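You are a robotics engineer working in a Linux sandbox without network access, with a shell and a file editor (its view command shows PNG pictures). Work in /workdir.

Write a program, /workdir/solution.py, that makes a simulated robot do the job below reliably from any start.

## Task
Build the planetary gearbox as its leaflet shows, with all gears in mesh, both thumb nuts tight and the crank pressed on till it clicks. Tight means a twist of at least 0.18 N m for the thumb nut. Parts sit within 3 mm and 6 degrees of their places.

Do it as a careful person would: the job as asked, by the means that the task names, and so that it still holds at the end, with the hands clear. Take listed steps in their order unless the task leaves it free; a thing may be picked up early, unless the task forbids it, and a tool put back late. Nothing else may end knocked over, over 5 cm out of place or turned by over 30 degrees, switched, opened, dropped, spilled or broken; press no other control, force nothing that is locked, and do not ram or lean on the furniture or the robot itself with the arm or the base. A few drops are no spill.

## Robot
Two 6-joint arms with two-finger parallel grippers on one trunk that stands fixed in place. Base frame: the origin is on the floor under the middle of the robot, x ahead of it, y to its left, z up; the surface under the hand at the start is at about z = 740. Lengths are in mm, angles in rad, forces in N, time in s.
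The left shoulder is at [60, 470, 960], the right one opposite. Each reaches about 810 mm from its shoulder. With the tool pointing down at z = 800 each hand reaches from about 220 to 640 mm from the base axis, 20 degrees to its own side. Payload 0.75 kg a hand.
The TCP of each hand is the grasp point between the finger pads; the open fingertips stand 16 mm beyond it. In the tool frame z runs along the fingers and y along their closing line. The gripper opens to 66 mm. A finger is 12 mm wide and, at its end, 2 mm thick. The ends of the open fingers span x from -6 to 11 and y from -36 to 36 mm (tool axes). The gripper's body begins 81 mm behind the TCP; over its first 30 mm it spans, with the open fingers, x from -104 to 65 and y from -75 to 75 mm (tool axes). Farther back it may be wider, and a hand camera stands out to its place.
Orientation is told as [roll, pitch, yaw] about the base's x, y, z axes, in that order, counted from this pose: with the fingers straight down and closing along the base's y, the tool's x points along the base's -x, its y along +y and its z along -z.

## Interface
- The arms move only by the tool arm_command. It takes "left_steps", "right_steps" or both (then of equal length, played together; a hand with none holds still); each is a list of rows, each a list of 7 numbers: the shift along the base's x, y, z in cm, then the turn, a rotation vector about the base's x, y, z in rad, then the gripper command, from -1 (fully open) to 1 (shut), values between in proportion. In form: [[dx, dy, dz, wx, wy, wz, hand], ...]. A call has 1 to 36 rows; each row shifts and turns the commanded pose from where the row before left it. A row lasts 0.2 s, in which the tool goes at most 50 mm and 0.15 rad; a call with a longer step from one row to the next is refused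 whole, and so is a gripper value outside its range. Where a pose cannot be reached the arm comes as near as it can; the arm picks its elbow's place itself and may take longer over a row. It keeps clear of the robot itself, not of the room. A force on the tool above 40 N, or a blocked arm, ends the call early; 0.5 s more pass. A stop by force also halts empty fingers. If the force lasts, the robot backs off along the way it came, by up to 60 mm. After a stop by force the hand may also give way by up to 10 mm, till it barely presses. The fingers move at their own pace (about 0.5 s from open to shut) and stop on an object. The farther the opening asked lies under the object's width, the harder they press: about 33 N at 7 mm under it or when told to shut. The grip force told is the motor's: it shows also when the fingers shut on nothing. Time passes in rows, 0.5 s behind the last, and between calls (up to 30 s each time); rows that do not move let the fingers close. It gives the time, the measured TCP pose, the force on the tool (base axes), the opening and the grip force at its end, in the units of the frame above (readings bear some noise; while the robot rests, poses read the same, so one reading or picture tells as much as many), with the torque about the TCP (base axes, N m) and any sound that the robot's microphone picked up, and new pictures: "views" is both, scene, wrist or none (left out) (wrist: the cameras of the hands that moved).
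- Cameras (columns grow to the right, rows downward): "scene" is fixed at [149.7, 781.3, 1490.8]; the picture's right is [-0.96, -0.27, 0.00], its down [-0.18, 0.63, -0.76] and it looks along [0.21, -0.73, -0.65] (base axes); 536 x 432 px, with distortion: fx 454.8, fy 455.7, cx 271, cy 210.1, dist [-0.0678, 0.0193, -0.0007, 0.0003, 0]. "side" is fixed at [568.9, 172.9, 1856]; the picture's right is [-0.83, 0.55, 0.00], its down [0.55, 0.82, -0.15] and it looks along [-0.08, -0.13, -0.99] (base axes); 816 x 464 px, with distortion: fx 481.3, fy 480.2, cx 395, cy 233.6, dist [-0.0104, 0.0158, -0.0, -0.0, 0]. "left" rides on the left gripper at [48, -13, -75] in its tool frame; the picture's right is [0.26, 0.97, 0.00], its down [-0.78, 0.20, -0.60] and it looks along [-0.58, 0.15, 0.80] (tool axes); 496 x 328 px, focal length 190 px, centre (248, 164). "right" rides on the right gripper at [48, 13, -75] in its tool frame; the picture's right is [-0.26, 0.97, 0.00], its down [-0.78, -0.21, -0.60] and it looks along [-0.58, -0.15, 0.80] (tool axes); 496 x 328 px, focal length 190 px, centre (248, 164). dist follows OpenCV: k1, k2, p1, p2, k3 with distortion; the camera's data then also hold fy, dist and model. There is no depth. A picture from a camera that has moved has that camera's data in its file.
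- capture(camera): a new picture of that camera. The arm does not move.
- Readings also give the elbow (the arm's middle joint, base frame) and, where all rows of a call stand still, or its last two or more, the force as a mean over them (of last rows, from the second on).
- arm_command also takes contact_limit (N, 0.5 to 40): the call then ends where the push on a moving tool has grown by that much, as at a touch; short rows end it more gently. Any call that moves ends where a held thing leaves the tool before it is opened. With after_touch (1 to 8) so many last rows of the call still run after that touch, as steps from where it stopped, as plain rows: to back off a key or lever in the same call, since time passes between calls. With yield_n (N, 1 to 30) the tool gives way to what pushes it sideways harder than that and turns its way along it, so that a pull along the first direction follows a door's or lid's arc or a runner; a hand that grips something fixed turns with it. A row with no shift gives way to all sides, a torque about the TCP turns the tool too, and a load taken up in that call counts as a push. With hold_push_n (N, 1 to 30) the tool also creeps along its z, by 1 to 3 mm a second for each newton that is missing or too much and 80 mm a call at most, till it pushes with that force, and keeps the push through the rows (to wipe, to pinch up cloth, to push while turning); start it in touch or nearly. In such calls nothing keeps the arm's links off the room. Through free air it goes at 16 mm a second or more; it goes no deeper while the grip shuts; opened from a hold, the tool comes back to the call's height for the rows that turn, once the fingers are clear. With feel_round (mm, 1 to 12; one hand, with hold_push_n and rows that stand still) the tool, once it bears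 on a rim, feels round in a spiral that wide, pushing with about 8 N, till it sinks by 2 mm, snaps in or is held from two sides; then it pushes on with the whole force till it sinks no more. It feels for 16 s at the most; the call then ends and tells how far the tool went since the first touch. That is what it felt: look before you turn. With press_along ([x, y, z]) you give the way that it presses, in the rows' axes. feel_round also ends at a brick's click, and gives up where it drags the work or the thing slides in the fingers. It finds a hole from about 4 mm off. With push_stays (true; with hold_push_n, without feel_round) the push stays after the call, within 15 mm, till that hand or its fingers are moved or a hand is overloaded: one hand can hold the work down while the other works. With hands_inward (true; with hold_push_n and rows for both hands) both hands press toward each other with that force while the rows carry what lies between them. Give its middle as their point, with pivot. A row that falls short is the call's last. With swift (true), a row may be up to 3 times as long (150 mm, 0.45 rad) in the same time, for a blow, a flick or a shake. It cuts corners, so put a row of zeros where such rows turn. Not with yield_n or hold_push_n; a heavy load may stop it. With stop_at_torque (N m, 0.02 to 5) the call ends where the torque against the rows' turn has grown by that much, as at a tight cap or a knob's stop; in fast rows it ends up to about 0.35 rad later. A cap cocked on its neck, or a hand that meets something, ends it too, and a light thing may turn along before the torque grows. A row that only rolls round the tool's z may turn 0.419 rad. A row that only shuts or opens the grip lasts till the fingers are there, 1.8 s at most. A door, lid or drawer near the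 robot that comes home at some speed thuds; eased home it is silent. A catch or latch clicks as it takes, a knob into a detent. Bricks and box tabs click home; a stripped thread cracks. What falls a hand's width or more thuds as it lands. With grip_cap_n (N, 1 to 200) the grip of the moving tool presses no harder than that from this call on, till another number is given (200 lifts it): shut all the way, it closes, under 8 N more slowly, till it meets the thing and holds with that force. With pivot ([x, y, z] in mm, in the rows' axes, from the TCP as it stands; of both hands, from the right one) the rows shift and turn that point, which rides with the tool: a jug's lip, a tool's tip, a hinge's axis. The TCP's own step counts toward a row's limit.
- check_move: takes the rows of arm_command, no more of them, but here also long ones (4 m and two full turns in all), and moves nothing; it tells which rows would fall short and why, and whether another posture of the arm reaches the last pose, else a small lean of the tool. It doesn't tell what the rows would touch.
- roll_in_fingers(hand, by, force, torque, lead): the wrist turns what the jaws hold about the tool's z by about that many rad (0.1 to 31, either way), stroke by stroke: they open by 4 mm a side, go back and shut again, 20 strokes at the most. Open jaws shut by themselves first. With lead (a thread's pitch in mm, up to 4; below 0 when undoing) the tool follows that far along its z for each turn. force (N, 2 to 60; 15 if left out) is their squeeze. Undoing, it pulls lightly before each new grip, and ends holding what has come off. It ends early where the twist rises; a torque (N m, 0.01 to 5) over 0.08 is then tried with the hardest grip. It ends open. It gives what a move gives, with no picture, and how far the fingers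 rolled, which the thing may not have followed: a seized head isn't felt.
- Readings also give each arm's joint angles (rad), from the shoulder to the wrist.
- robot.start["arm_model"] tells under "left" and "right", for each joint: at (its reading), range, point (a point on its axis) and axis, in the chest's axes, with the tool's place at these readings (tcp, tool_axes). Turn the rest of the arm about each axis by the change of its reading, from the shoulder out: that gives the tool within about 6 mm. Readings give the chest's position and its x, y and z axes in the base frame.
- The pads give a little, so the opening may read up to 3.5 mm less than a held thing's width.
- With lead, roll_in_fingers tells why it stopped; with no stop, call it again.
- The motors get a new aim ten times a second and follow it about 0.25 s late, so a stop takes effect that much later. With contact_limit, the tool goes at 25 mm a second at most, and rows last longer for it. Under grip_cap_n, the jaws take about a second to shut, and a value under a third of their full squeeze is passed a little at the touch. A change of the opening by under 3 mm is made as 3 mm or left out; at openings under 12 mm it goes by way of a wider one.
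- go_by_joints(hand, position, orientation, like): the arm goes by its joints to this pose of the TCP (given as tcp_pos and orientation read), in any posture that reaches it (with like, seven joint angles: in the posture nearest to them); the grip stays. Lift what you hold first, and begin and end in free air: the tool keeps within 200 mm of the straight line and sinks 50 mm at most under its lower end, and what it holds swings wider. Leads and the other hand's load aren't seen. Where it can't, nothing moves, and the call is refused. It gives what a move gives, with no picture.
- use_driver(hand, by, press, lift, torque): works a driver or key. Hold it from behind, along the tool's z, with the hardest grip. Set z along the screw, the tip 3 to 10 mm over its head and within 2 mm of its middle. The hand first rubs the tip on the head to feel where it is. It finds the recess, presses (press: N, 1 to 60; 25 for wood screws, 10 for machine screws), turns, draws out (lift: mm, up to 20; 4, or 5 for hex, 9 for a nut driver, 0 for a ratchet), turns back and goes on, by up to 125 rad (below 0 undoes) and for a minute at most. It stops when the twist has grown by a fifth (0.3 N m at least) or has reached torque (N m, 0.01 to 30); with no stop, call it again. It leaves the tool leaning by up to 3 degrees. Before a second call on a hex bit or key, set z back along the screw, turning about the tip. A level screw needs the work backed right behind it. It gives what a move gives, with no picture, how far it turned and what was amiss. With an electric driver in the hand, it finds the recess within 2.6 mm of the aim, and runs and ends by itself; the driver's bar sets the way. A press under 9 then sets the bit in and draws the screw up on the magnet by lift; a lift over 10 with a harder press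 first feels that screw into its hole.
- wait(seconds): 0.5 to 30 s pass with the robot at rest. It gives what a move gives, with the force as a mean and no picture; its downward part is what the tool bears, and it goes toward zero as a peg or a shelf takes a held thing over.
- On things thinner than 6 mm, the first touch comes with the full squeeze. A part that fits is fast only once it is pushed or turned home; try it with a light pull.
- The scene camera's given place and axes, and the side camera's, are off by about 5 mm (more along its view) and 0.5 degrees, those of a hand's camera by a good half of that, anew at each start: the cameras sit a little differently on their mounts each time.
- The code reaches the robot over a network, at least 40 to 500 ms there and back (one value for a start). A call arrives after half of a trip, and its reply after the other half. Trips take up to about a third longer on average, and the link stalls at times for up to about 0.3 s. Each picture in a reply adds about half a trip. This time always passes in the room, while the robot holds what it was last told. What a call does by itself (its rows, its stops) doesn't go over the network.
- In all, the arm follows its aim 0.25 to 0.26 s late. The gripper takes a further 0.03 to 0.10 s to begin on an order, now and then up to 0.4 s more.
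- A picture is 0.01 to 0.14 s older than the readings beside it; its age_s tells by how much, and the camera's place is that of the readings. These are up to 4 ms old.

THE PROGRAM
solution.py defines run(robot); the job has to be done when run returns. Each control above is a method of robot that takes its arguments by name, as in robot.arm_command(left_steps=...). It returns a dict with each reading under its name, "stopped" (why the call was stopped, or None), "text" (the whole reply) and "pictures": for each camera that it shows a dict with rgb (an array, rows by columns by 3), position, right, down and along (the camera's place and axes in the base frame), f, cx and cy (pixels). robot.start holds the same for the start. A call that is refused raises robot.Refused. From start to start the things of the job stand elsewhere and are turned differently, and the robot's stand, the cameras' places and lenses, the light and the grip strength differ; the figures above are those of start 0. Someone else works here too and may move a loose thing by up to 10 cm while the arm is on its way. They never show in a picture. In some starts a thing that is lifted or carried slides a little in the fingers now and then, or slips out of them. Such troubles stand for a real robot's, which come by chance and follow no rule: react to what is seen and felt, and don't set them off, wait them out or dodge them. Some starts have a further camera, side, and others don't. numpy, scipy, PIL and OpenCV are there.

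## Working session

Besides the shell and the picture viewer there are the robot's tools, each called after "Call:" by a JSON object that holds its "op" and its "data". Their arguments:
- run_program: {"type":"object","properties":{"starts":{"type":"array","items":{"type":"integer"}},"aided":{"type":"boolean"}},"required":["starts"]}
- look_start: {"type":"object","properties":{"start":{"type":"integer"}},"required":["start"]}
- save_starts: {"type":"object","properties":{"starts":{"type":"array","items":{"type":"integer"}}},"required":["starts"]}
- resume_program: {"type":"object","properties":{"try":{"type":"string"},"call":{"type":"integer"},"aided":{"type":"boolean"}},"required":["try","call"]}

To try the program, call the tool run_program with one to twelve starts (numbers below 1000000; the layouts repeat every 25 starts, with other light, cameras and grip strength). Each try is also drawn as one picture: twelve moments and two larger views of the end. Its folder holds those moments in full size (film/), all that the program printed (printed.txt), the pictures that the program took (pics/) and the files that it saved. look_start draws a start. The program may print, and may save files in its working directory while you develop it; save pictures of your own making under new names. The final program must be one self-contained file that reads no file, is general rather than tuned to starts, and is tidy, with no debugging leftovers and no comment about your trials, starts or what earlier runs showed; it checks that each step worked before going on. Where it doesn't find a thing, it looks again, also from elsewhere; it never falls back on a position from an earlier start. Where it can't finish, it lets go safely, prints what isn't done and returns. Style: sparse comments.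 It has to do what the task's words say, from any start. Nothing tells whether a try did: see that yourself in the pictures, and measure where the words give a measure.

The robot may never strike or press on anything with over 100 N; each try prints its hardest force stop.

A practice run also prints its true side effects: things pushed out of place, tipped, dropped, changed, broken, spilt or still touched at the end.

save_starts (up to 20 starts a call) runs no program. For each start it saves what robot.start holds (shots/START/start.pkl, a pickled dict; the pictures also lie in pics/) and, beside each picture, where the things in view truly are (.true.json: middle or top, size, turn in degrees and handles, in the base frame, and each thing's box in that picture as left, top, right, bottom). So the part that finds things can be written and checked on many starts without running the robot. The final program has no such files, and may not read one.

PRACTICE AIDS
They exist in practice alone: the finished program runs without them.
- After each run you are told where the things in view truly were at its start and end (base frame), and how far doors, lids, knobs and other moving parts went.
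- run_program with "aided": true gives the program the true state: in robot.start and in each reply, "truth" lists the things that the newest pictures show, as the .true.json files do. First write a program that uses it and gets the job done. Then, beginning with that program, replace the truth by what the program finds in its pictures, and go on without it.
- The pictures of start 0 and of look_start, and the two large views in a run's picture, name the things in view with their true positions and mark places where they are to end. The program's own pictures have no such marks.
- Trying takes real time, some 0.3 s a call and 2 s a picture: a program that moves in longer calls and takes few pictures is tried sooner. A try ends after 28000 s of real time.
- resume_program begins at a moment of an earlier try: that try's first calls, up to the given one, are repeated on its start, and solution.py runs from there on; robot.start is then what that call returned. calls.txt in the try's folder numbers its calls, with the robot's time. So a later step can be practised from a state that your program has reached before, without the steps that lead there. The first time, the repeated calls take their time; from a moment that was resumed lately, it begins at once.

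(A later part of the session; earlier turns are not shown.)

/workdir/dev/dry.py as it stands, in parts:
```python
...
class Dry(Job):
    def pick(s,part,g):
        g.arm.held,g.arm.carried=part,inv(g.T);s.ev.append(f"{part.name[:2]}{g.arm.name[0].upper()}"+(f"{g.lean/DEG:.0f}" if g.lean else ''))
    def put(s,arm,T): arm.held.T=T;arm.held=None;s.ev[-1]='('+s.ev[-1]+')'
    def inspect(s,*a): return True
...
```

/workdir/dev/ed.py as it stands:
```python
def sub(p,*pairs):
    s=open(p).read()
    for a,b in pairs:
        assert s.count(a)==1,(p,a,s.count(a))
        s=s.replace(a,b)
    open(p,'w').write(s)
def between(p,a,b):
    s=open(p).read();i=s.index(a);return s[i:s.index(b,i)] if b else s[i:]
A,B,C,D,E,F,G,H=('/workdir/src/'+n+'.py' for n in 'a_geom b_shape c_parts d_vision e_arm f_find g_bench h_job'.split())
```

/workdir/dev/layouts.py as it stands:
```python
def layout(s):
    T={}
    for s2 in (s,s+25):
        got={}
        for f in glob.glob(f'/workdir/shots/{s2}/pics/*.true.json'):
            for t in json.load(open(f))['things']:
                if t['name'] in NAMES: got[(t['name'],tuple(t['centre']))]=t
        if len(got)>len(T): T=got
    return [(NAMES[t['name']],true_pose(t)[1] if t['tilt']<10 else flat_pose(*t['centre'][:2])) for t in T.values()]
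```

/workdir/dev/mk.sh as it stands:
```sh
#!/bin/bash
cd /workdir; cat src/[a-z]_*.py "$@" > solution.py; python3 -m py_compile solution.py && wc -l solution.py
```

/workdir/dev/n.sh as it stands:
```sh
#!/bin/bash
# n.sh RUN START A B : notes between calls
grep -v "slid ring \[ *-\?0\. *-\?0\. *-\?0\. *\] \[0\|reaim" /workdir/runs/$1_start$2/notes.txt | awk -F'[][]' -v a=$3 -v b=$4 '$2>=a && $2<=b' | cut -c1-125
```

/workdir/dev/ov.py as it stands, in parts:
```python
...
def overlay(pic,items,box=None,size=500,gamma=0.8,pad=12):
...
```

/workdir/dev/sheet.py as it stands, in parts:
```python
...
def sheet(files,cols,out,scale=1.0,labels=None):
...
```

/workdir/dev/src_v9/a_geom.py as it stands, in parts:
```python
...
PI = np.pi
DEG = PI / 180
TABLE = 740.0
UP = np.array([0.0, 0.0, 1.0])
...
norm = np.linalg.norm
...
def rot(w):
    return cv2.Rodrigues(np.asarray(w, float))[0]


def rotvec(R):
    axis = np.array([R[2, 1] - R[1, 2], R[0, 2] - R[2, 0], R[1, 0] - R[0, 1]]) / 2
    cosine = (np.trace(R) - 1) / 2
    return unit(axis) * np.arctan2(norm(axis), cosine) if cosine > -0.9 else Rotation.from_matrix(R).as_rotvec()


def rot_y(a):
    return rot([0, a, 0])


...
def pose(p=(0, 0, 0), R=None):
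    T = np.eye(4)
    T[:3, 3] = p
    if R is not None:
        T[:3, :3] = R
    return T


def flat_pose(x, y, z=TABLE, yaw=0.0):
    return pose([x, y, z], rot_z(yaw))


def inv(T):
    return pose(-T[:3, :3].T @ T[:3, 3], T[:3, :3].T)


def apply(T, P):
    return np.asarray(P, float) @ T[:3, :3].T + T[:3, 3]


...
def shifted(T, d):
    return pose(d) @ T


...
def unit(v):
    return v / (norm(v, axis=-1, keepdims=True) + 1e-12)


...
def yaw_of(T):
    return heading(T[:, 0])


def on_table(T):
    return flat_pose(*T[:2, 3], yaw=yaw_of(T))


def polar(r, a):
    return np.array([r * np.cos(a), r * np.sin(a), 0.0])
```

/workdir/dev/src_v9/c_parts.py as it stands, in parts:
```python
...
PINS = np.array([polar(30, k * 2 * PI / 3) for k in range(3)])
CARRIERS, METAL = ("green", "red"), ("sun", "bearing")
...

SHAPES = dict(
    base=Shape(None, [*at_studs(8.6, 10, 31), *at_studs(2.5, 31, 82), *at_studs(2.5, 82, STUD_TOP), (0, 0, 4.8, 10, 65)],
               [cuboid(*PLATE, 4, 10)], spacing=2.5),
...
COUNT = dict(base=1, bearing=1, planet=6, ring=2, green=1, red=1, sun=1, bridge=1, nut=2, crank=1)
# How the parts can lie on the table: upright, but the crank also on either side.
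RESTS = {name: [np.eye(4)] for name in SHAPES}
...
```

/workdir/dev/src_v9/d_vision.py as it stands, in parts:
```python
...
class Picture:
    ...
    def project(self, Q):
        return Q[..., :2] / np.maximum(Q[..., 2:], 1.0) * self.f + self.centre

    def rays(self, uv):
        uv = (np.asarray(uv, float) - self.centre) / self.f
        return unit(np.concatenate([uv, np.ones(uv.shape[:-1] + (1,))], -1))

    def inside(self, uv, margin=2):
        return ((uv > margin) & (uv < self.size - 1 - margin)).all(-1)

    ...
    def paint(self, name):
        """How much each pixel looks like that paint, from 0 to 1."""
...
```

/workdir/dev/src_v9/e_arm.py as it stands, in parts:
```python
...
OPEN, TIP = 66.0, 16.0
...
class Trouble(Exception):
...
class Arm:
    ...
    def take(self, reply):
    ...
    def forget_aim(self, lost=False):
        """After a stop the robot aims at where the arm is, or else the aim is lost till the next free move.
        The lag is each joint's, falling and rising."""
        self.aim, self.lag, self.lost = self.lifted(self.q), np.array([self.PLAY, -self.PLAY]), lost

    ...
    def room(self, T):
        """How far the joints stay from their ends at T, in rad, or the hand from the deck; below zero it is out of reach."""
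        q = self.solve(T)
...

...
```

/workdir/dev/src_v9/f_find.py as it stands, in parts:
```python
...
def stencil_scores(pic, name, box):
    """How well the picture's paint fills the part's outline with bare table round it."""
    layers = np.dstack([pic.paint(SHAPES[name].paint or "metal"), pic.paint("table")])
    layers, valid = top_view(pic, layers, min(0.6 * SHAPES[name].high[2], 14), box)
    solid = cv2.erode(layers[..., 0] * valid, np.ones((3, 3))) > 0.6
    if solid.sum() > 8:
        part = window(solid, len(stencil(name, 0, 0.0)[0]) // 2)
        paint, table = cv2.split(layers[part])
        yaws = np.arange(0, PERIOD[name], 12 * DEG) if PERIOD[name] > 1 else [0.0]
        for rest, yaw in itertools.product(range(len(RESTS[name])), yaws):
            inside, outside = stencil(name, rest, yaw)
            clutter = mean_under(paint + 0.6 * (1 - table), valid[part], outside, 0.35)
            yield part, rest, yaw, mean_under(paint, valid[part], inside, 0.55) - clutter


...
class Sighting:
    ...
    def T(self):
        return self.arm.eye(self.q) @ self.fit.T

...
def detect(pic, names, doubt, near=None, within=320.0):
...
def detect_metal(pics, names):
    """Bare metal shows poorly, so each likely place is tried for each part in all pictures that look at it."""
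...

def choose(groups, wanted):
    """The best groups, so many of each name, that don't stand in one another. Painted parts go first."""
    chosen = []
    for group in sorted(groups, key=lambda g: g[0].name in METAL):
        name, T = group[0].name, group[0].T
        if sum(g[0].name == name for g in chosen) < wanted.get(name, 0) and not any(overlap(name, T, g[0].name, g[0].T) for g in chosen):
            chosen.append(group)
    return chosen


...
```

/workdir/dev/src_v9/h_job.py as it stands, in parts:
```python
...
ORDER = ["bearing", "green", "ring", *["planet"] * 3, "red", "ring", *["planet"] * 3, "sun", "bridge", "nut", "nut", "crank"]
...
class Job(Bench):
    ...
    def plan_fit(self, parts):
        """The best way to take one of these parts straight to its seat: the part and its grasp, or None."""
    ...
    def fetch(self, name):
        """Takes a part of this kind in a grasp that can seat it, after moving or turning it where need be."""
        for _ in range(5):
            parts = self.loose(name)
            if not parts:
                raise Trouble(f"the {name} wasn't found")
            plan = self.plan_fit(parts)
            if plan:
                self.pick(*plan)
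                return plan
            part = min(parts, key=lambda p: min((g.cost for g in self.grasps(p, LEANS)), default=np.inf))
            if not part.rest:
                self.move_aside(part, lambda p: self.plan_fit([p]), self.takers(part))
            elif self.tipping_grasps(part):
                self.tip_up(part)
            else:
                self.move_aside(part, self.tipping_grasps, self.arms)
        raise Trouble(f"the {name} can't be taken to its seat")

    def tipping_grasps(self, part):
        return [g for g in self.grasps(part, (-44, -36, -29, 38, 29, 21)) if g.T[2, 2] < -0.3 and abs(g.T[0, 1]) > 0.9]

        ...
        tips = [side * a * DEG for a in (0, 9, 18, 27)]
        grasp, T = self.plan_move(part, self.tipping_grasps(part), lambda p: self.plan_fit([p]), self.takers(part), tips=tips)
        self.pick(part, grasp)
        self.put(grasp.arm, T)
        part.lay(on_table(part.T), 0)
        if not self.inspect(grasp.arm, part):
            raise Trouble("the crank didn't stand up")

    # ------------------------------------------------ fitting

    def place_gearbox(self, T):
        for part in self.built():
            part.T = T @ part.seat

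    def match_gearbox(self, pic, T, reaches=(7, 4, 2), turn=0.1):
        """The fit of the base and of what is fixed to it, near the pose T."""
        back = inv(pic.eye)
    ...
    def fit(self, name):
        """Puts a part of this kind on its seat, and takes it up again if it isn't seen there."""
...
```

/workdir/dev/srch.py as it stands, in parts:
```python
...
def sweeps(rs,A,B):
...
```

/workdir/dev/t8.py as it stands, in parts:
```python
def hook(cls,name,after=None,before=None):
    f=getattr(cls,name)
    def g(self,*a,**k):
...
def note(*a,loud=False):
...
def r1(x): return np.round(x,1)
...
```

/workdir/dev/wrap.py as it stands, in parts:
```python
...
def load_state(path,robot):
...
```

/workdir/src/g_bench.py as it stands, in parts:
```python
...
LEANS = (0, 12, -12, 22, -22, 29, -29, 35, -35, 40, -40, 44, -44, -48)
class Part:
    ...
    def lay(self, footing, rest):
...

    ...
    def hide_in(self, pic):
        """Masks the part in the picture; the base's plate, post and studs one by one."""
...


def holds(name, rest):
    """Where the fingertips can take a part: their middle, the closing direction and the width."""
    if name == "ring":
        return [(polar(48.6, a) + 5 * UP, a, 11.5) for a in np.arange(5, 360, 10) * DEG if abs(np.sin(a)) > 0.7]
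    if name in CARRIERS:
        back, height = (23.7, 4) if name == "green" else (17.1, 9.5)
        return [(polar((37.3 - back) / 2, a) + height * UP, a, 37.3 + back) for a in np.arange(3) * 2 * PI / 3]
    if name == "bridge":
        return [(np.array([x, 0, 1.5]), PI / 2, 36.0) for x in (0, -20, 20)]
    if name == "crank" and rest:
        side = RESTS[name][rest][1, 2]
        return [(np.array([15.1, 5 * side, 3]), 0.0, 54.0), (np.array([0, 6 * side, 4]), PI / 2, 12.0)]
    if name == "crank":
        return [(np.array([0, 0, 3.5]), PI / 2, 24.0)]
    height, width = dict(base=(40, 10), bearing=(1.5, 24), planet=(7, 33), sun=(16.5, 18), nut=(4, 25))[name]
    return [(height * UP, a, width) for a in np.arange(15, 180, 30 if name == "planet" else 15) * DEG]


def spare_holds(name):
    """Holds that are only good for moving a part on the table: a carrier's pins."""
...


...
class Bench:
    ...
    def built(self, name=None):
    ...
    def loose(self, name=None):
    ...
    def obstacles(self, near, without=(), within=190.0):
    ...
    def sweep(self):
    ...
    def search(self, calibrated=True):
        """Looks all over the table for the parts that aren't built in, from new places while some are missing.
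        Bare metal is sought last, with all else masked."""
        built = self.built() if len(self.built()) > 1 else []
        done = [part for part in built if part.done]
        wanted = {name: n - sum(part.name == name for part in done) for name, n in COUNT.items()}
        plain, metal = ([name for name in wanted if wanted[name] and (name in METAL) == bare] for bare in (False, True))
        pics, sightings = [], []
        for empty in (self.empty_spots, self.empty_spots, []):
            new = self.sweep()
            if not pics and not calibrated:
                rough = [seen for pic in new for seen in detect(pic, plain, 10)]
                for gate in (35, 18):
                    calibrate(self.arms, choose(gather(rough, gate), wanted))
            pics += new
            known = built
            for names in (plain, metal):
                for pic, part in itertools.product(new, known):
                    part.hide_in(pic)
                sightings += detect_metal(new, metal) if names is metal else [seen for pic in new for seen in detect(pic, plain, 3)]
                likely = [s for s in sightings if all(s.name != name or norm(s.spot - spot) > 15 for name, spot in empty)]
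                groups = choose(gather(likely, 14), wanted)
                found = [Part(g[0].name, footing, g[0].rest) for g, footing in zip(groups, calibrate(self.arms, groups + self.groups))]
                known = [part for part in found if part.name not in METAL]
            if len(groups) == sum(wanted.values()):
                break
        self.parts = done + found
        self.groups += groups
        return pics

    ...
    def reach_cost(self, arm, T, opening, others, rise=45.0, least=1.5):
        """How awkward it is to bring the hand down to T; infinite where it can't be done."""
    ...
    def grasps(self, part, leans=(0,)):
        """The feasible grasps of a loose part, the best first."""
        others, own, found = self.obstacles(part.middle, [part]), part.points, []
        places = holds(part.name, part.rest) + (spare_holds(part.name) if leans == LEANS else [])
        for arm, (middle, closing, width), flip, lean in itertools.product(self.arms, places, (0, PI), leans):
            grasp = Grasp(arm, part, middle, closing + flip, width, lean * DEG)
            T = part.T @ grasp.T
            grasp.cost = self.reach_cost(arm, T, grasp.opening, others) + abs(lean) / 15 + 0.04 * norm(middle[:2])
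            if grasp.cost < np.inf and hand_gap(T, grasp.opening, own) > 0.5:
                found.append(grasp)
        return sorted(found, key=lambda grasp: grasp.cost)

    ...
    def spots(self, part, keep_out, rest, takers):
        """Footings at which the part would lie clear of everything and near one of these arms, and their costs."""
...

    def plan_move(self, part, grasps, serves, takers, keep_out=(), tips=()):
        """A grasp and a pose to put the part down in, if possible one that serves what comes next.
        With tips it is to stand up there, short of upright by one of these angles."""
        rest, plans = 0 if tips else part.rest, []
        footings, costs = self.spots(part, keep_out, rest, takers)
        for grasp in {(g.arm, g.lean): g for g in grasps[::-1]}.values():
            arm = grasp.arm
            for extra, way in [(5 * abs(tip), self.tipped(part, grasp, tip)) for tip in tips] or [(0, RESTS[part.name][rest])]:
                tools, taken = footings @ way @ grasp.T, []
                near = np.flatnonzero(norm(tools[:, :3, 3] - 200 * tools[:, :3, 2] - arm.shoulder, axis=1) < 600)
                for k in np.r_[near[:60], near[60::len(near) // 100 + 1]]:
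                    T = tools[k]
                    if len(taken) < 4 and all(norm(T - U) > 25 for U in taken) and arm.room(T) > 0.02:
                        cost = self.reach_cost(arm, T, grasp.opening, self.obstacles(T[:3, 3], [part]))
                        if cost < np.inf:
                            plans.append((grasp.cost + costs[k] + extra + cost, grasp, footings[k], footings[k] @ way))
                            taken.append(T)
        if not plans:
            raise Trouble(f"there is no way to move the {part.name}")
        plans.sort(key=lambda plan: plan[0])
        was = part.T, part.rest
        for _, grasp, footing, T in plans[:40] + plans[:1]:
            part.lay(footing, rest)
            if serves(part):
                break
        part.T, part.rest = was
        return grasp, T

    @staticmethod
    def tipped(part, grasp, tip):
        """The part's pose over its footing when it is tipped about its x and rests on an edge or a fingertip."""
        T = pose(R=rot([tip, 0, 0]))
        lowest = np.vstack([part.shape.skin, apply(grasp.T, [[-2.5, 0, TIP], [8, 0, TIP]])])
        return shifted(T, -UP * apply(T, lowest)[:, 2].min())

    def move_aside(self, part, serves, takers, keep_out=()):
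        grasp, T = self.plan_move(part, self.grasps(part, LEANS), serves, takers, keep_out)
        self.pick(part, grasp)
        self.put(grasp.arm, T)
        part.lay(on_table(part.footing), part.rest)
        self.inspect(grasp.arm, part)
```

View /workdir/dev/v/b.png

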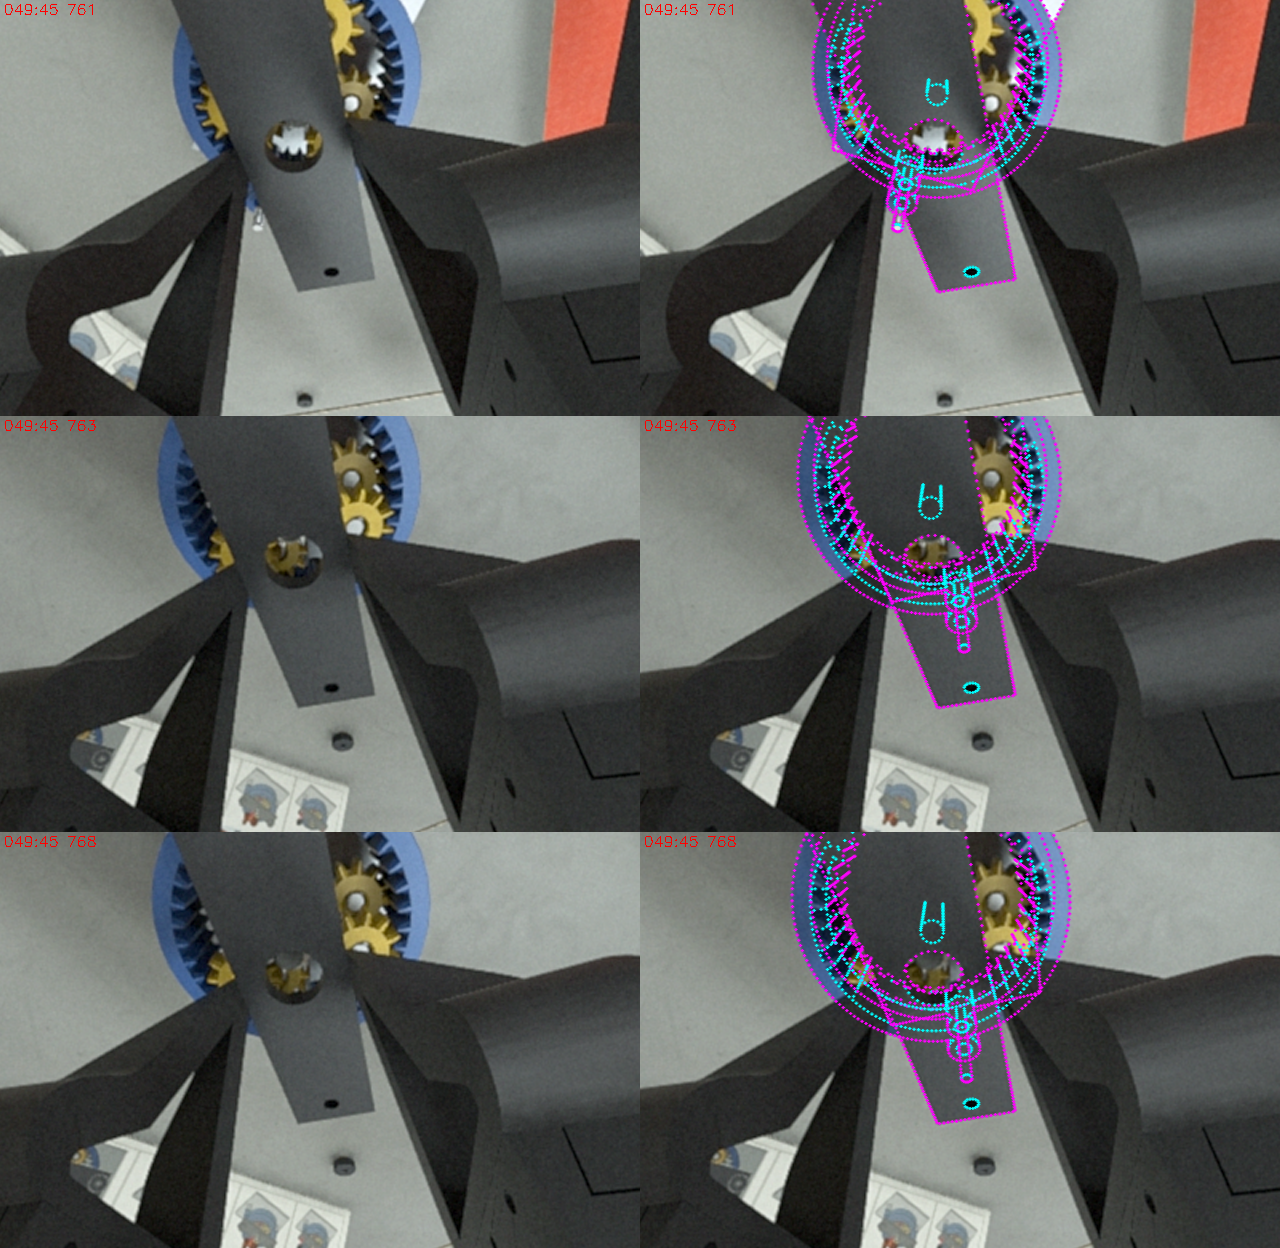

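```bash
cd /workdir; cat dev/catch.py; python3 dev/catch.py '04[7-9]' bridge sun ring | cut -c1-220
```

```text
import glob,re,sys,collections
st=collections.defaultdict(lambda:collections.Counter())
for d in sorted(glob.glob('/workdir/runs/%s_start*'%sys.argv[1])):
    try: L=open(d+'/notes.txt').read().split('\n')
    except: continue
    cur=[];step=None
    for l in L:
        if 'STEP' in l: cur=[];step=l.split(' ',2)[2]
        m=re.search(r'lower (\w+) short (\S+)',l)
        if m: cur.append(m.group(2))
        if '] put ' in l: cur=[]
        m=re.search(r"feel \[.*touch: (\[.*?\]).*(True|False)",l)
        if m: cur.append(('F-' if m.group(2)=='True' else 'F+')+m.group(1).replace(' ',''))
        m=re.search(r'inserted (\w+)',l)
        if m:
            n=m.group(1);st[n]['n']+=1;st[n]['first']+=len(cur)==1;st[n]['F+']+=sum(c.startswith('F+') for c in cur);st[n]['F-']+=sum(c.startswith('F-') for c in cur)
            if len(cur)>1 and n in sys.argv[2:]: print(d[-11:],l.split()[0],step,' '.join(cur))
            cur=[]
for n in st: print(n,dict(st[n]))
047_start26 [296] 4 the ring 59.5 57.4 59.6 62.2 57.7 59.2 62.2 1.1
047_start26 [705] 13 the sun 11.8 -0.6
047_start29 [272] 4 the ring 62.7 46.4 0.7
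047_start29 [473] 9 the ring 38.0 0.5
047_start30 [215] 4 the ring 54.6 0.7
047_start31 [255] 4 the ring 58.4 0.6
048_start23 [263] 4 the ring 57.3 0.6
048_start23 [431] 9 the ring 36.8 39.5 40.3 0.3
048_start27 [477] 9 the ring 32.6 22.0 41.1 0.2
048_start27 [678] 13 the sun 12.5 -0.5
048_start28 [564] 13 the sun 12.4 -1.5
048_start28 [616] 14 the bridge 20.2 -0.3
048_start32 [269] 4 the ring 61.7 59.8 61.8 1.4
048_start32 [634] 9 the ring 30.6 38.5 38.0 39.9 37.5 33.2 40.0 0.1
048_start32 [777] 13 the sun 11.6 -1.7
048_start33 [631] 14 the bridge 20.7 -0.3
048_start34 [397] 9 the ring 38.4 -0.7
048_start35 [374] 4 the ring 42.0 57.8 62.0 1.4
049_start40 [658] 13 the sun 11.6 10.9 11.8 12.1 12.7 9.8 12.6 12.3 12.4 12.5 12.4 12.5 7.3 -0.9
049_start41 [637] 9 the ring 38.4 39.8 37.4 39.8 40.4 39.9 39.1 -0.3
049_start42 [307] 4 the ring 53.7 1.2
049_start43 [277] 4 the ring 58.2 60.0 61.1 1.4
049_start43 [647] 14 the bridge 19.6 18.8 0.8
049_start44 [471] 9 the ring 22.8 0.1
049_start44 [652] 13 the sun 11.6 11.1 11.8 11.5 11.1 11.3 -2.0
049_start44 [700] 14 the bridge 20.6 -0.3
049_start45 [359] 4 the ring 61.1 60.5 61.8 1.0
049_start45 [744] 13 the sun 12.7 12.5 12.6 12.5 12.6 12.7 7.7 -0.9
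049_start45 [1013] 14 the bridge 20.4 20.8 20.5 -0.5
049_start46 [497] 13 the sun 12.7 12.5 9.0 -0.1
049_start47 [273] 4 the ring 60.2 59.2 60.4 58.9 59.8 0.3
049_start47 [439] 9 the ring 37.9 -0.0
049_start47 [676] 13 the sun 11.6 -1.9
049_start47 [726] 14 the bridge 20.5 2.2
049_start48 [491] 9 the ring 38.2 40.3 40.8 26.3 40.8 40.3 41.2 39.5 41.6 0.2
049_start49 [354] 4 the ring 57.5 0.9
049_start49 [853] 13 the sun 12.1 12.3 -1.8
bearing {'n': 26, 'first': 24, 'F+': 0, 'F-': 0}
green {'n': 26, 'first': 19, 'F+': 0, 'F-': 0}
ring {'n': 51, 'first': 30, 'F+': 0, 'F-': 0}
planet {'n': 153, 'first': 113, 'F+': 0, 'F-': 0}
red {'n': 25, 'first': 21, 'F+': 0, 'F-': 0}
sun {'n': 24, 'first': 14, 'F+': 0, 'F-': 0}
bridge {'n': 24, 'first': 18, 'F+': 0, 'F-': 0}
nut {'n': 48, 'first': 44, 'F+': 0, 'F-': 0}
crank {'n': 24, 'first': 22, 'F+': 0, 'F-': 0}
```

```bash
cd /workdir; cp -r src dev/src_v10; cat dev/srch.py; dev/n.sh 043 23 163 320 | cut -c1-140; dev/n.sh 041 19 190 345 | cut -c1-140; dev/n.sh 049 43 120 200 | cut -c1-140
```

```text
exec(open('/workdir/dev/lib.py').read())
exec(open('/workdir/dev/wrap.py').read().split("DEBUG=[False];PROXY=[None]")[1].split('def hook')[0])
np.set_printoptions(precision=0,suppress=True)
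# srch.py RUN:START A B: replay a search on the logged pictures
def sweeps(rs,A,B):
    d=rundir(*rs.split(':'));f=open(d+'/log.pkl','rb');shots=[];st=None
    while True:
        try: e=pickle.load(f)
        except EOFError: break
        if e['kind']=='start': st=e['reply']
        if e['kind']=='call' and e['n']>B: break
        if e['kind']=='call' and e['name']=='capture' and e['n']>=A: h=e['args']['camera'];shots.append((h,e['reply']['pictures'][h]))
    S=[x for x in (int(p.split('state')[-1][:-4]) for p in glob.glob(d+'/state*.pkl')) if x<=A]
    if S: J=load_state(f'{d}/state{max(S)}.pkl',None)
    else:
        J=Job(Fake(st))
        for a in J.arms:
            k=next(i for i,s in enumerate(shots) if s[0]==a.name);a.find_mount([st['pictures'][a.name],shots.pop(k)[1]])
    J.empty_spots=[]
    if S and len(shots)%20: shots=shots[len(shots)%20:]
    for a in J.arms: a.width=65.9
    todo=[[J.arms[h=='right'].view(s) for h,s in shots[k:k+20]] for k in range(0,len(shots),20)]
    J.sweep=lambda:todo.pop(0) if todo else []
    return J,bool(S)
if __name__=='__main__':
    J,cal=sweeps(sys.argv[1],int(sys.argv[2]),int(sys.argv[3]));t=time.time();n=len(J.groups)
    J.search(cal);print(len(J.parts),'%.0fs'%(time.time()-t),[(g[0].name,g[0].rest,g[0].spot,len(g),round(sum(s.weight for s in g),2)) for g in J.groups[n:] if g[0].name in sys.argv[4:]])
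[163] stands bearing 4.4 True score 0.78 [-0.7  0.2] None
[163] STEP 3 the green
[174] pick green right lean 0 at [ 410.8 -401.1  742.1] w 52.4 cost 1.6
[175] STOP stopped in row 19 (right hand): the held thing left the tool; the commanded pose is now the measured one
[175] heard thud [0.5 1.3 0.5]
[175] TROUBLE the right arm was stopped on its way: stopped in row 19 (right hand): the held thing left the tool; the command
[303] search 16 ['green']
[305] stands green 14.9 False score 0.00 [-0.1 -0.1] None
[310] TROUBLE the green wasn't gripped
[192] lower bearing short -0.0 miss [ 0.6 -0.2] F [0.4 1.2 6.3]
[192] inserted bearing [-0.2  0.6 -0. ]
[196] stands bearing 5.2 True score 0.85 [-0.9 -0.3] [345.0, 3.0, 755.0] yaw 70.0 tilt 0 z [750.0, 759.0]
[196] STEP 3 the green
[209] pick green right lean 0 at [ 570.6 -153.9  740.3] w 52.0 cost 3.2
[210] STOP stopped in row 6 (right hand): the held thing left the tool; the commanded pose is now the measured one
[210] TROUBLE the right arm was stopped on its way: stopped in row 6 (right hand): the held thing left the tool; the commande
[338] search 16 ['planet']
[340] TROUBLE the green isn't where it was
[120] lower bearing short 0.1 miss [-0.1 -0.4] F [-0.6 -2.4  6.6]
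[120] inserted bearing [0.7 0.6 0.1]
[124] stands bearing 3.1 True score 0.79 [-0.6 -0.5] None
[124] STEP 3 the green
[133] pick green right lean -12 at [ 621.5 -152.6  740.2] w 8.6 cost 3.6
[134] STOP stopped in row 12 (right hand): the held thing left the tool; the commanded pose is now the measured one
[134] TROUBLE the right arm was stopped on its way: stopped in row 12 (right hand): the held thing left the tool; the command
[178] search 17 []
[185] pick green right lean 0 at [ 467.9 -241.8  740.7] w 59.7 cost 1.4
```

```bash
cd /workdir; cat > /tmp/e.py <<'E'
exec(open('/workdir/dev/ed.py').read())
sub(C,(between(C,"# How the parts can lie on the table",None),'''# How the parts can lie on the table: upright, the crank also on either side, and a carrier that has fallen
# with its first arm up, tilted by one of these angles.
RESTS = {name: [np.eye(4)] for name in SHAPES}
RESTS["crank"] += [pose([0, 0, 12], rot_y(6.8 * DEG) @ rot([side * 92 * DEG, 0, 0])) for side in (-1, 1)]
RESTS["green"] += [toppled("green", angle) for angle in (90, 109, 179.5)]
RESTS["red"] += [toppled("red", angle) for angle in (90, 65, 109, 179.5)]
'''),
('''SHAPES = dict(
''','''def toppled(name, angle):
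    R = rot_y(-angle * DEG)
    return pose([-12 * R[0, 2], 0, -(SHAPES[name].skin @ R[2]).min()], R)


SHAPES = dict(
'''))
sub(F,("itertools.product(range(len(RESTS[name])), yaws)",'itertools.product(range(3 if name == "crank" else 1), yaws)'),
('''def choose(groups, wanted):
''','''def detect_toppled(pics, name):
    """Tries each way of lying on the nearest patches of a carrier's paint."""
    patches = []
    for pic in pics:
        _, _, stats, centres = cv2.connectedComponentsWithStats(np.uint8(pic.paint(SHAPES[name].paint) * pic.free > 0.5))
        for area, uv in zip(stats[1:, cv2.CC_STAT_AREA], centres[1:]):
            ray, eye = pic.rays(uv), pic.eye
            distance = (eye[2, 3] - TABLE - 22) / max(-eye[2, :3] @ ray, 0.01)
            if distance < 400 and pic.inside(uv, 25) and 700 < area * ray[2] ** 3 * (distance / pic.f) ** 2 < 3200:
                patches.append((distance, pic, apply(eye, distance * ray)))
    for _, pic, middle in sorted(patches, key=lambda patch: patch[0])[:5]:
        yield max((sight(pic, name, flat_pose(*middle[:2], yaw=yaw), rest, 3)
                   for rest in range(len(RESTS[name])) for yaw in np.arange(0, 360, 20) * DEG), key=lambda seen: seen.fit.score)


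def choose(groups, wanted):
'''))
sub(G,('''                sightings += detect_metal(new, metal) if names is metal else [seen for pic in new for seen in detect(pic, plain, 3)]
''','''                sightings += detect_metal(new, metal) if names is metal else [seen for pic in new for seen in detect(pic, plain, 3)]
                for name in CARRIERS:
                    if calibrated and name in names and all(s.name != name or s.fit.score < 0.7 for s in sightings):
                        sightings += detect_toppled(new, name)
'''))
E
python3 /tmp/e.py; cat > dev/top.py <<'E'
exec(open('/workdir/dev/srch.py').read().split("if __name__")[0])
J,cal=sweeps(sys.argv[1],int(sys.argv[2]),int(sys.argv[3]));name=sys.argv[4]
pics=J.sweep()
for p in pics:
    for part in J.built(): part.hide_in(p)
t=time.time()
print('upright',[(s.spot,round(s.fit.score,2)) for p in pics for s in detect(p,[name],3)])
ims=[]
_s=sight
def sight(pic,*a,**k):
    s=_s(pic,*a,**k);s.pic=pic;ALL.append(s);return s
ALL=[]
for s in detect_toppled(pics,name):
    print(s.rest,s.spot,round(yaw_of(s.T)/DEG),'%.2f %.2f'%(s.fit.score,s.fit.share),[round(max(a.fit.score for a in ALL if a.rest==r),2) for r in range(len(RESTS[name]))]);ALL.clear()
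    uv=s.pic.project(s.fit.T[:3,3]).astype(int);sc=4
    for it in ([],[(SHAPES[name],s.fit.T@RESTS[name][s.rest])]):
        im=np.array(overlay(s.pic,it,box=sc));im=cv2.copyMakeBorder(im,200,200,200,200,0);ims.append(im[uv[1]*sc:uv[1]*sc+400,uv[0]*sc:uv[0]*sc+400])
print('%.0fs'%(time.time()-t))
sheet(ims,4,'/workdir/dev/v/%s.png'%sys.argv[5])
E
export OMP_NUM_THREADS=1; python3 dev/top.py 043:23 176 217 green a & python3 dev/top.py 041:19 211 252 green b; wait
```

```text
upright [(array([ 496., -154.]), 0.36)]
3 [ 495. -154.] 104 0.74 1.00 [0.32, 0.24, 0.26, 0.74]
3 [ 496. -154.] -136 0.76 1.00 [0.38, 0.31, 0.31, 0.76]
4s
upright []
1 [ 338. -141.] 51 0.53 1.00 [0.16, 0.53, 0.28, 0.11]
1 [ 340. -141.] 51 0.60 1.00 [0.17, 0.6, 0.33, 0.16]
2 [ 342. -131.] -87 0.37 0.45 [0.19, 0.33, 0.37, 0.2]
5s
```

View /workdir/dev/v/a.png

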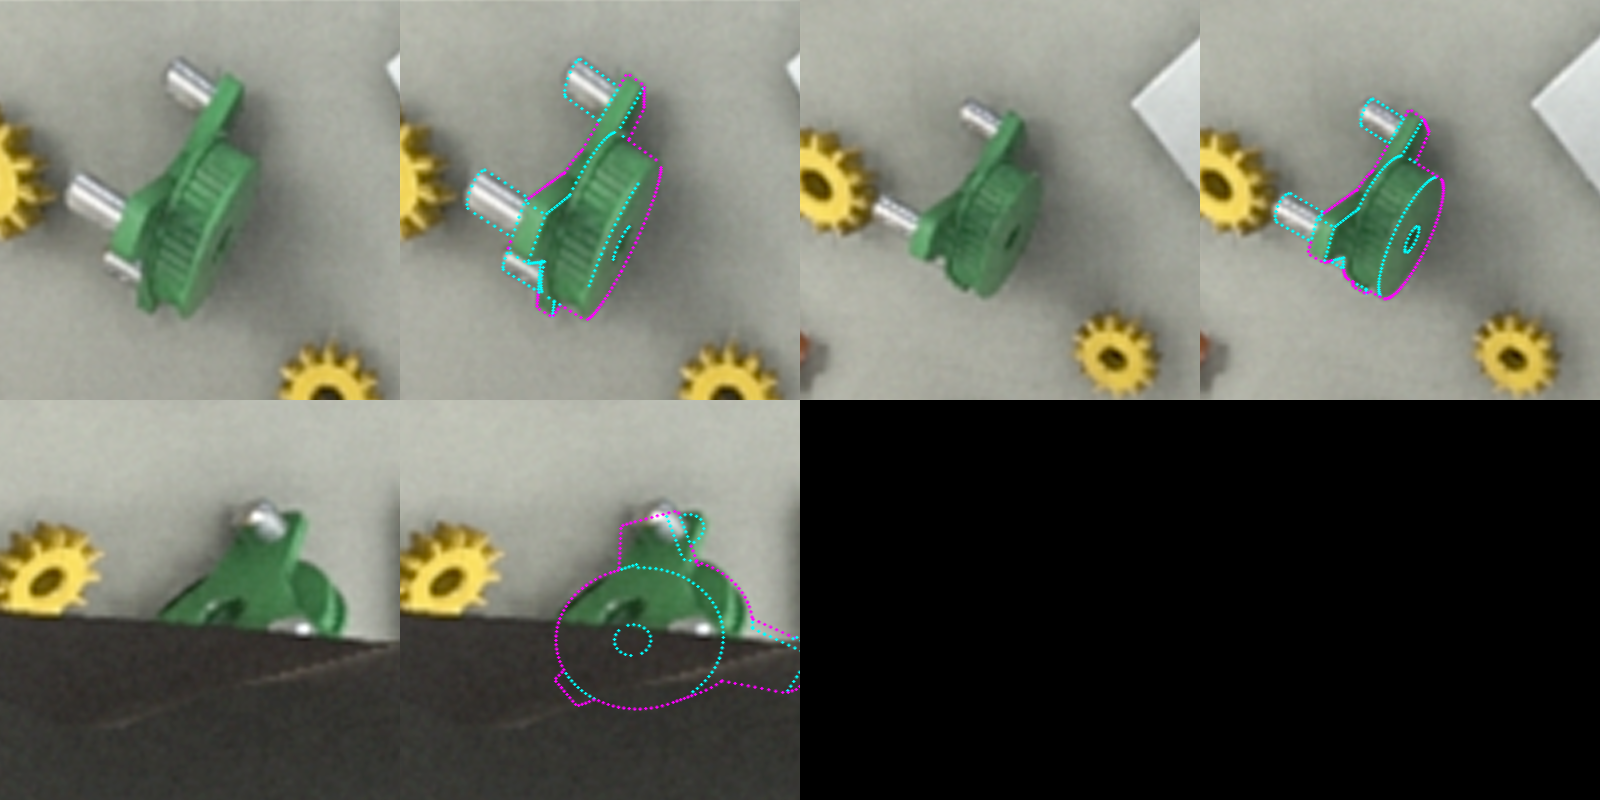

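View /workdir/dev/v/b.png

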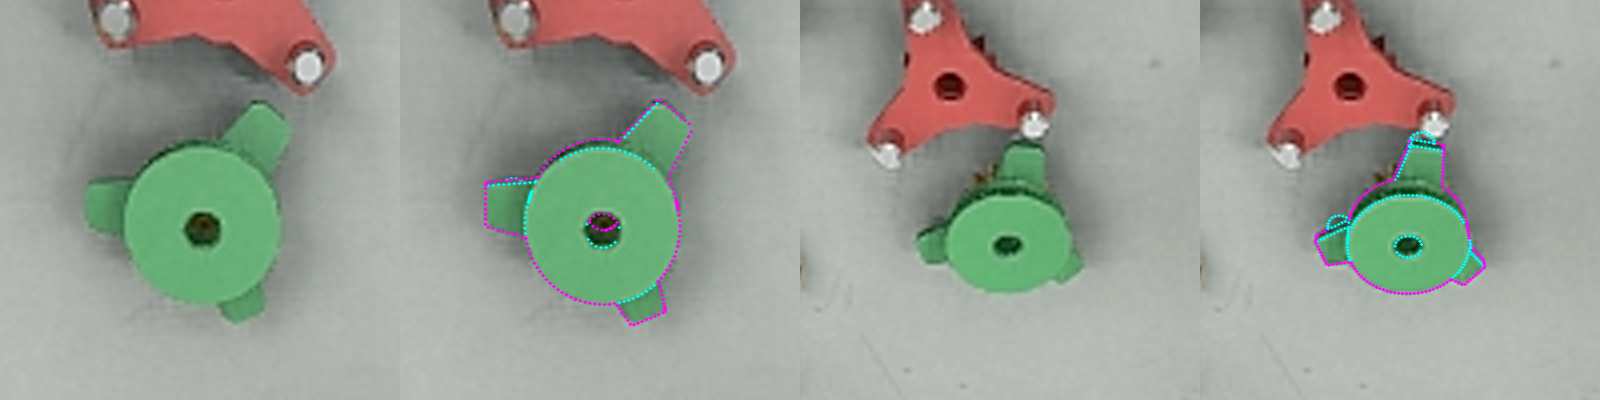

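```bash
cd /workdir; cat > /tmp/e.py <<'E'
exec(open('/workdir/dev/ed.py').read())
sub(F,('''        yield max((sight(pic, name, flat_pose(*middle[:2], yaw=yaw), rest, 3)
                   for rest in range(len(RESTS[name])) for yaw in np.arange(0, 360, 20) * DEG), key=lambda seen: seen.fit.score)
''','''        seen = max((sight(pic, name, flat_pose(*middle[:2], yaw=yaw), rest, 3)
                    for rest in range(len(RESTS[name])) for yaw in np.arange(0, 360, 15) * DEG), key=lambda s: s.fit.score)
        if seen.fit.score > 0.42:
            yield seen
'''))
sub(G,('''        return [(polar((37.3 - back) / 2, a)''','''        if RESTS[name][rest][2, 2] < -0.9:
            return [(19 * UP, a, 2 * back) for a in np.arange(0, 180, 30) * DEG]
        if rest:
            return [(apply(RESTS[name][rest], PINS[0] + (SHAPES[name].high[2] - 4) * UP) - 6.5 * UP, PI / 2, 10.0)]
        return [(polar((37.3 - back) / 2, a)'''),
("(spare_holds(part.name) if leans == LEANS else [])","(spare_holds(part.name) if leans == LEANS and not part.rest else [])"),
(between(G,"    def plan_move(",None),'''    def plan_move(self, part, grasps, serves, takers, keep_out, rest, tips):
        """A grasp, a footing and the part's pose over it when it is let go, if possible such that what comes next is served."""
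        footings, costs = self.spots(part, keep_out, rest, takers)
        plans = []
        for grasp, tip in itertools.product({(g.arm, g.lean): g for g in grasps[::-1]}.values(), tips):
            arm, way = grasp.arm, self.tipped(part, grasp, rest, tip)
            tools, taken = footings @ way @ grasp.T, []
            near = np.flatnonzero(norm(tools[:, :3, 3] - 200 * tools[:, :3, 2] - arm.shoulder, axis=1) < 600)
            for k in np.r_[near[:60], near[60::len(near) // 100 + 1]]:
                T = tools[k]
                if len(taken) < 4 and all(norm(T - U) > 25 for U in taken) and arm.room(T) > 0.02:
                    cost = self.reach_cost(arm, T, grasp.opening, self.obstacles(T[:3, 3], [part]))
                    if cost < np.inf:
                        plans.append((grasp.cost + costs[k] + 5 * norm(tip) + cost, grasp, footings[k], way))
                        taken.append(T)
        if not plans:
            raise Trouble(f"there is no way to move the {part.name}")
        plans.sort(key=lambda plan: plan[0])
        was = part.T, part.rest
        for _, grasp, footing, way in plans[:40] + plans[:1]:
            part.lay(footing, rest)
            if serves(part):
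                break
        part.T, part.rest = was
        return grasp, footing, way

    @staticmethod
    def tipped(part, grasp, rest, tip):
        """The part's pose over its footing when it is tipped out of that rest, onto an edge or a fingertip."""
        level = RESTS[part.name][rest]
        T = level @ pose(R=rot(tip))
        points = np.vstack([part.shape.skin, apply(grasp.T, [[-2.5, 0, TIP], [8, 0, TIP]])])
        pivot = points[apply(T, points)[:, 2].argmin()]
        return shifted(T, apply(level, pivot) * [1, 1, 0] - apply(T, pivot))

    def move(self, part, grasps, serves, takers, keep_out=(), rest=None, tips=(np.zeros(3),)):
        """Puts the part elsewhere, maybe in another rest, into which it falls from one of the tips. Tells if it is seen there."""
        rest = part.rest if rest is None else rest
        grasp, footing, way = self.plan_move(part, grasps, serves, takers, keep_out, rest, tips)
        self.pick(part, grasp)
        self.put(grasp.arm, footing @ way)
        part.lay(on_table(part.T @ inv(way)), rest)
        return self.inspect(grasp.arm, part) is not None

    def move_aside(self, part, serves, takers, keep_out=()):
        self.move(part, self.grasps(part, LEANS), serves, takers, keep_out)
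'''))
sub(H,("        for _ in range(5):\n            parts = self.loose(name)","        for _ in range(7):\n            parts = self.loose(name)"),
(between(H,"    def tipping_grasps(","    # ------------------------------------------------ fitting"),'''    @staticmethod
    def way_up(part):
        """The axis about which a part has tipped over, and its next rest: on its side if it lies farther over, else upright."""
        tilt = rotvec(RESTS[part.name][part.rest][:3, :3])
        return unit(tilt).round(), int(norm(tilt) > 100 * DEG)

    def tipping_grasps(self, part):
        axis, rest = self.way_up(part)
        return [g for g in self.grasps(part, (-44, -36, -29, 38, 29, 21))
                if (RESTS[part.name][rest] @ g.T)[2, 2] < -0.3 and abs(axis @ g.T[:3, 1]) > 0.9]

    def tip_up(self, part):
        axis, rest = self.way_up(part)
        serves, takers = (self.tipping_grasps, self.arms) if rest else (lambda p: self.plan_fit([p]), self.takers(part))
        if not self.move(part, self.tipping_grasps(part), serves, takers, rest=rest, tips=np.outer([0, 9, 18, 27], axis) * DEG):
            raise Trouble(f"the {part.name} didn't turn over")

'''))
E
python3 /tmp/e.py; cat dev/dry.py; cat > dev/dry3.py <<'E'
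exec(open('/workdir/dev/srch.py').read().split("if __name__")[0])
# planning for toppled carriers, from saved states
rng=np.random.default_rng(int(sys.argv[1]))
for d in sorted(glob.glob('/workdir/runs/049_start4*'))[int(sys.argv[1])::2]:
    S=sorted(int(p.split('state')[-1][:-4]) for p in glob.glob(d+'/state*.pkl'))
    for name,k in (('green',2),('red',7)):
      for rest in range(1,len(RESTS[name])):
        J=load_state(f'{d}/state{S[k]}.pkl',None);part=J.loose(name)[0]
        part.lay(flat_pose(*part.T[:2,3],yaw=rng.uniform(0,6.3)),rest);out=[];t=time.time()
        def move(part,grasps,serves,takers,keep_out=(),rest=None,tips=(np.zeros(3),)):
            rest=part.rest if rest is None else rest
            g,f,w=J.plan_move(part,grasps,serves,takers,keep_out,rest,tips)
            out.append(f'{part.rest}>{rest} l{g.lean/DEG:.0f} t{norm(rotvec((inv(RESTS[name][rest])@w)[:3,:3]))/DEG:.0f}');part.lay(f,rest);return True
        J.move=move;J.pick=lambda *a:out.append('OK')
        try: J.fetch(name)
        except Trouble as e: out.append(str(e))
        print(d[-2:],name,'%.0fs'%(time.time()-t),', '.join(out),flush=True)
E
export OMP_NUM_THREADS=1; python3 dev/dry3.py 0 > /tmp/o0 2>&1 & python3 dev/dry3.py 1 > /tmp/o1 2>&1; wait; cat /tmp/o0 /tmp/o1
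```

```text
exec(open('/workdir/dev/lib.py').read());exec(open('/workdir/dev/layouts.py').read())
st=pickle.load(open('/workdir/shots/0/start.pkl','rb'))
class Dry(Job):
    def pick(s,part,g):
        g.arm.held,g.arm.carried=part,inv(g.T);s.ev.append(f"{part.name[:2]}{g.arm.name[0].upper()}"+(f"{g.lean/DEG:.0f}" if g.lean else ''))
    def put(s,arm,T): arm.held.T=T;arm.held=None;s.ev[-1]='('+s.ev[-1]+')'
    def inspect(s,*a): return True
    def move_base(s,g,goal): s.base.T=goal;s.ev.append(f"[base{g.arm.name[0]}{g.lean/DEG:.0f} {yaw_of(goal)/DEG:.0f}]")
    def fit(s,name,count=0):
        part,g=s.fetch(name);c,seat=s.best_seat(part,g.arm,g.T,g.width+5)
        part.seat,part.T=seat,s.base.T@seat;g.arm.held=None
        if c+g.cost>8: T=part.T@g.T;s.ev[-1]+=f'!{g.cost:.0f}+{c:.0f}(room{min(g.arm.room(T),g.arm.room(shifted(T,45*UP))):.2f})'
def crank_true(s):
    for s2 in (s,s+25):
        for f in glob.glob(f'/workdir/shots/{s2}/pics/*.true.json'):
            for t in json.load(open(f))['things']:
                if t['name']=='hand crank': return t
if __name__=='__main__':
  for k in map(int,sys.argv[1:]):
    B=Dry(Fake(st));B.ev=[];t0=time.time()
    for n,T in layout(k):
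        if n=='crank':
            t=crank_true(k);F=flat_pose(*t['centre'][:2],yaw=t['yaw']*DEG)
            B.parts.append(Part(n,F@pose([-15,10,0]),2))
        else: B.parts.append(Part(n,T))
    rng=np.random.default_rng(k)
    for n in ('crank','nut'):
      while len(B.named(n))<COUNT[n]:
        F=flat_pose(rng.uniform(290,640),rng.uniform(-300,300),yaw=rng.uniform(0,6.3));p=Part(n,F,2*(n=='crank'))
        if min(norm(q.points[::3,None,:2]-p.points[None,::9,:2],axis=2).min() for q in B.parts)>25 and not any(overlap(q.name,q.T,n,F) for q in B.parts): B.parts.append(p)
    B.leaflet=apply(flat_pose(735,0),[[0.55*z-3,y,z] for y in np.arange(-220,221,8) for z in np.arange(0,270,12)])
    P=np.vstack([p.points for p in B.parts]);B.put_area=np.array([[float(os.environ.get('EDGE',245)),P[:,1].min()-10],[640,P[:,1].max()+10]])
    try:
        B.bring_base()
        for n in ORDER:
            if B.loose(n): B.fit(n)
            else: B.ev.append('-'+n)
    except (Trouble,IndexError) as e: B.ev.append('FAIL '+str(e))
    print(k,len(B.parts),f'{time.time()-t0:.0f}s',' '.join(B.ev),flush=True)
40 green 1s 1>1 l-12 t0, 1>0 l21 t9, OK
40 green 0s there is no way to move the green
40 green 1s 3>1 l-29 t18, 1>0 l21 t9, OK
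40 red 1s 1>0 l21 t9, OK
40 red 1s 2>0 l21 t0, OK
40 red 1s 3>1 l21 t0, 1>0 l38 t0, OK
40 red 1s 4>1 l21 t18, 1>0 l21 t9, OK
42 green 0s there is no way to move the green
42 green 4s 2>1 l-44 t0, 1>1 l0 t0, 1>1 l0 t0, 1>1 l0 t0, 1>1 l0 t0, 1>1 l0 t0, 1>1 l0 t0, the green can't be taken to its seat
42 green 3s 3>3 l-40 t0, 3>1 l-29 t18, 1>0 l21 t9, OK
42 red 1s 1>0 l21 t9, OK
42 red 1s 2>0 l-29 t0, OK
42 red 2s 3>1 l21 t0, 1>0 l21 t9, OK
42 red 2s 4>1 l-44 t9, 1>0 l38 t0, OK
44 green 1s 1>1 l-12 t0, 1>0 l21 t9, OK
44 green 2s 2>1 l-29 t0, 1>0 l21 t9, OK
44 green 2s 3>1 l21 t18, 1>0 l21 t9, OK
44 red 1s 1>0 l21 t18, OK
44 red 1s 2>0 l21 t0, OK
44 red 2s 3>1 l21 t0, 1>0 l21 t9, OK
44 red 5s 4>1 l38 t0, 1>0 l21 t9, OK
46 green 1s 1>0 l21 t9, OK
46 green 2s 2>1 l21 t0, 1>0 l21 t9, OK
46 green 2s 3>3 l0 t0, 3>1 l21 t18, 1>0 l21 t9, OK
46 red 1s 1>0 l21 t9, OK
46 red 1s 2>0 l21 t0, OK
46 red 1s 3>1 l21 t0, 1>0 l21 t9, OK
46 red 2s 4>1 l38 t0, 1>0 l-36 t9, OK
48 green 1s 1>0 l21 t9, OK
48 green 1s 2>1 l21 t0, 1>0 l21 t9, OK
48 green 2s 3>1 l38 t0, 1>0 l21 t9, OK
48 red 1s 1>0 l21 t9, OK
48 red 0s 2>0 l-29 t9, OK
48 red 1s 3>1 l21 t0, 1>0 l-44 t0, OK
48 red 3s 4>4 l0 t0, 4>1 l21 t18, 1>0 l21 t9, OK
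41 green 1s 1>1 l0 t0, 1>0 l21 t9, OK
41 green 2s 2>1 l-29 t0, 1>0 l38 t0, OK
41 green 3s 3>1 l-29 t18, 1>0 l38 t0, OK
41 red 1s 1>0 l38 t0, OK
41 red 0s there is no way to move the red
41 red 0s there is no way to move the red
41 red 3s 4>4 l-22 t0, 4>1 l21 t18, 1>0 l21 t9, OK
43 green 1s 1>1 l44 t0, 1>0 l21 t9, OK
43 green 1s 2>1 l-36 t0, 1>0 l21 t9, OK
43 green 2s 3>1 l-29 t18, 1>0 l38 t0, OK
43 red 2s 1>0 l21 t9, OK
43 red 1s 2>0 l21 t0, OK
43 red 3s 3>1 l29 t0, 1>0 l38 t0, OK
43 red 3s 4>1 l-29 t18, 1>0 l21 t9, OK
45 green 1s 1>0 l29 t9, OK
45 green 1s 2>1 l-29 t9, 1>0 l21 t18, OK
45 green 3s 3>1 l-29 t18, 1>0 l29 t9, OK
45 red 1s 1>1 l-22 t0, 1>0 l21 t18, OK
45 red 1s 2>2 l-29 t0, 2>0 l21 t0, OK
45 red 1s 3>1 l21 t0, 1>0 l21 t18, OK
45 red 3s 4>1 l38 t0, 1>0 l21 t9, OK
47 green 0s there is no way to move the green
47 green 1s 2>1 l21 t0, 1>0 l21 t9, OK
47 green 2s 3>1 l29 t9, 1>0 l29 t9, OK
47 red 1s 1>0 l38 t0, OK
47 red 0s 2>0 l21 t0, OK
47 red 1s 3>1 l21 t0, 1>0 l21 t9, OK
47 red 2s 4>1 l38 t0, 1>0 l38 t0, OK
49 green 0s there is no way to move the green
49 green 1s 2>1 l-36 t0, 1>0 l38 t0, OK
49 green 2s 3>3 l-40 t0, 3>1 l29 t9, 1>0 l38 t0, OK
49 red 1s 1>0 l-29 t18, OK
49 red 0s 2>0 l21 t0, OK
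49 red 2s 3>1 l21 t0, 1>0 l21 t9, OK
49 red 1s 4>1 l21 t18, 1>0 l21 t9, OK
```

```bash
cd /workdir; cat > /tmp/e.py <<'E'
exec(open('/workdir/dev/ed.py').read())
sub(G,('''        if rest:
            return [(apply(RESTS[name][rest], PINS[0] + (SHAPES[name].high[2] - 4) * UP) - 6.5 * UP, PI / 2, 10.0)]
''','''        if rest:
            across, along = apply(RESTS[name][rest], PINS[0] + np.outer(SHAPES[name].high[2] - np.array([4, 8.5]), UP))
            return [(across - 6.5 * UP, PI / 2, 10.0)] + [(along - 5 * UP, 0.0, 17.0)] * (rest == 1)
'''))
E
python3 /tmp/e.py; cat > dev/cfg.py <<'E'
RESUME[0]='/workdir/runs/043_start23/state163.pkl'
_ls=load_state
def load_state(path,robot):
    J=_ls(path,robot)
    J.latest=None;J.empty_spots=[]
    for a in J.arms: a.take(robot.start);a.forget_aim(True);a.held=None
    return J
del ORDER[2:]
hook(Bench,'inspect',lambda B,r,a,p,*x:note('inspect',p.name,p.rest,r and round(r.fit.score,2),r1(p.footing[:3,3])))
E
dev/mk.sh dev/wrap.py dev/t8.py dev/cfg.py
```

```text
2051 solution.py
```

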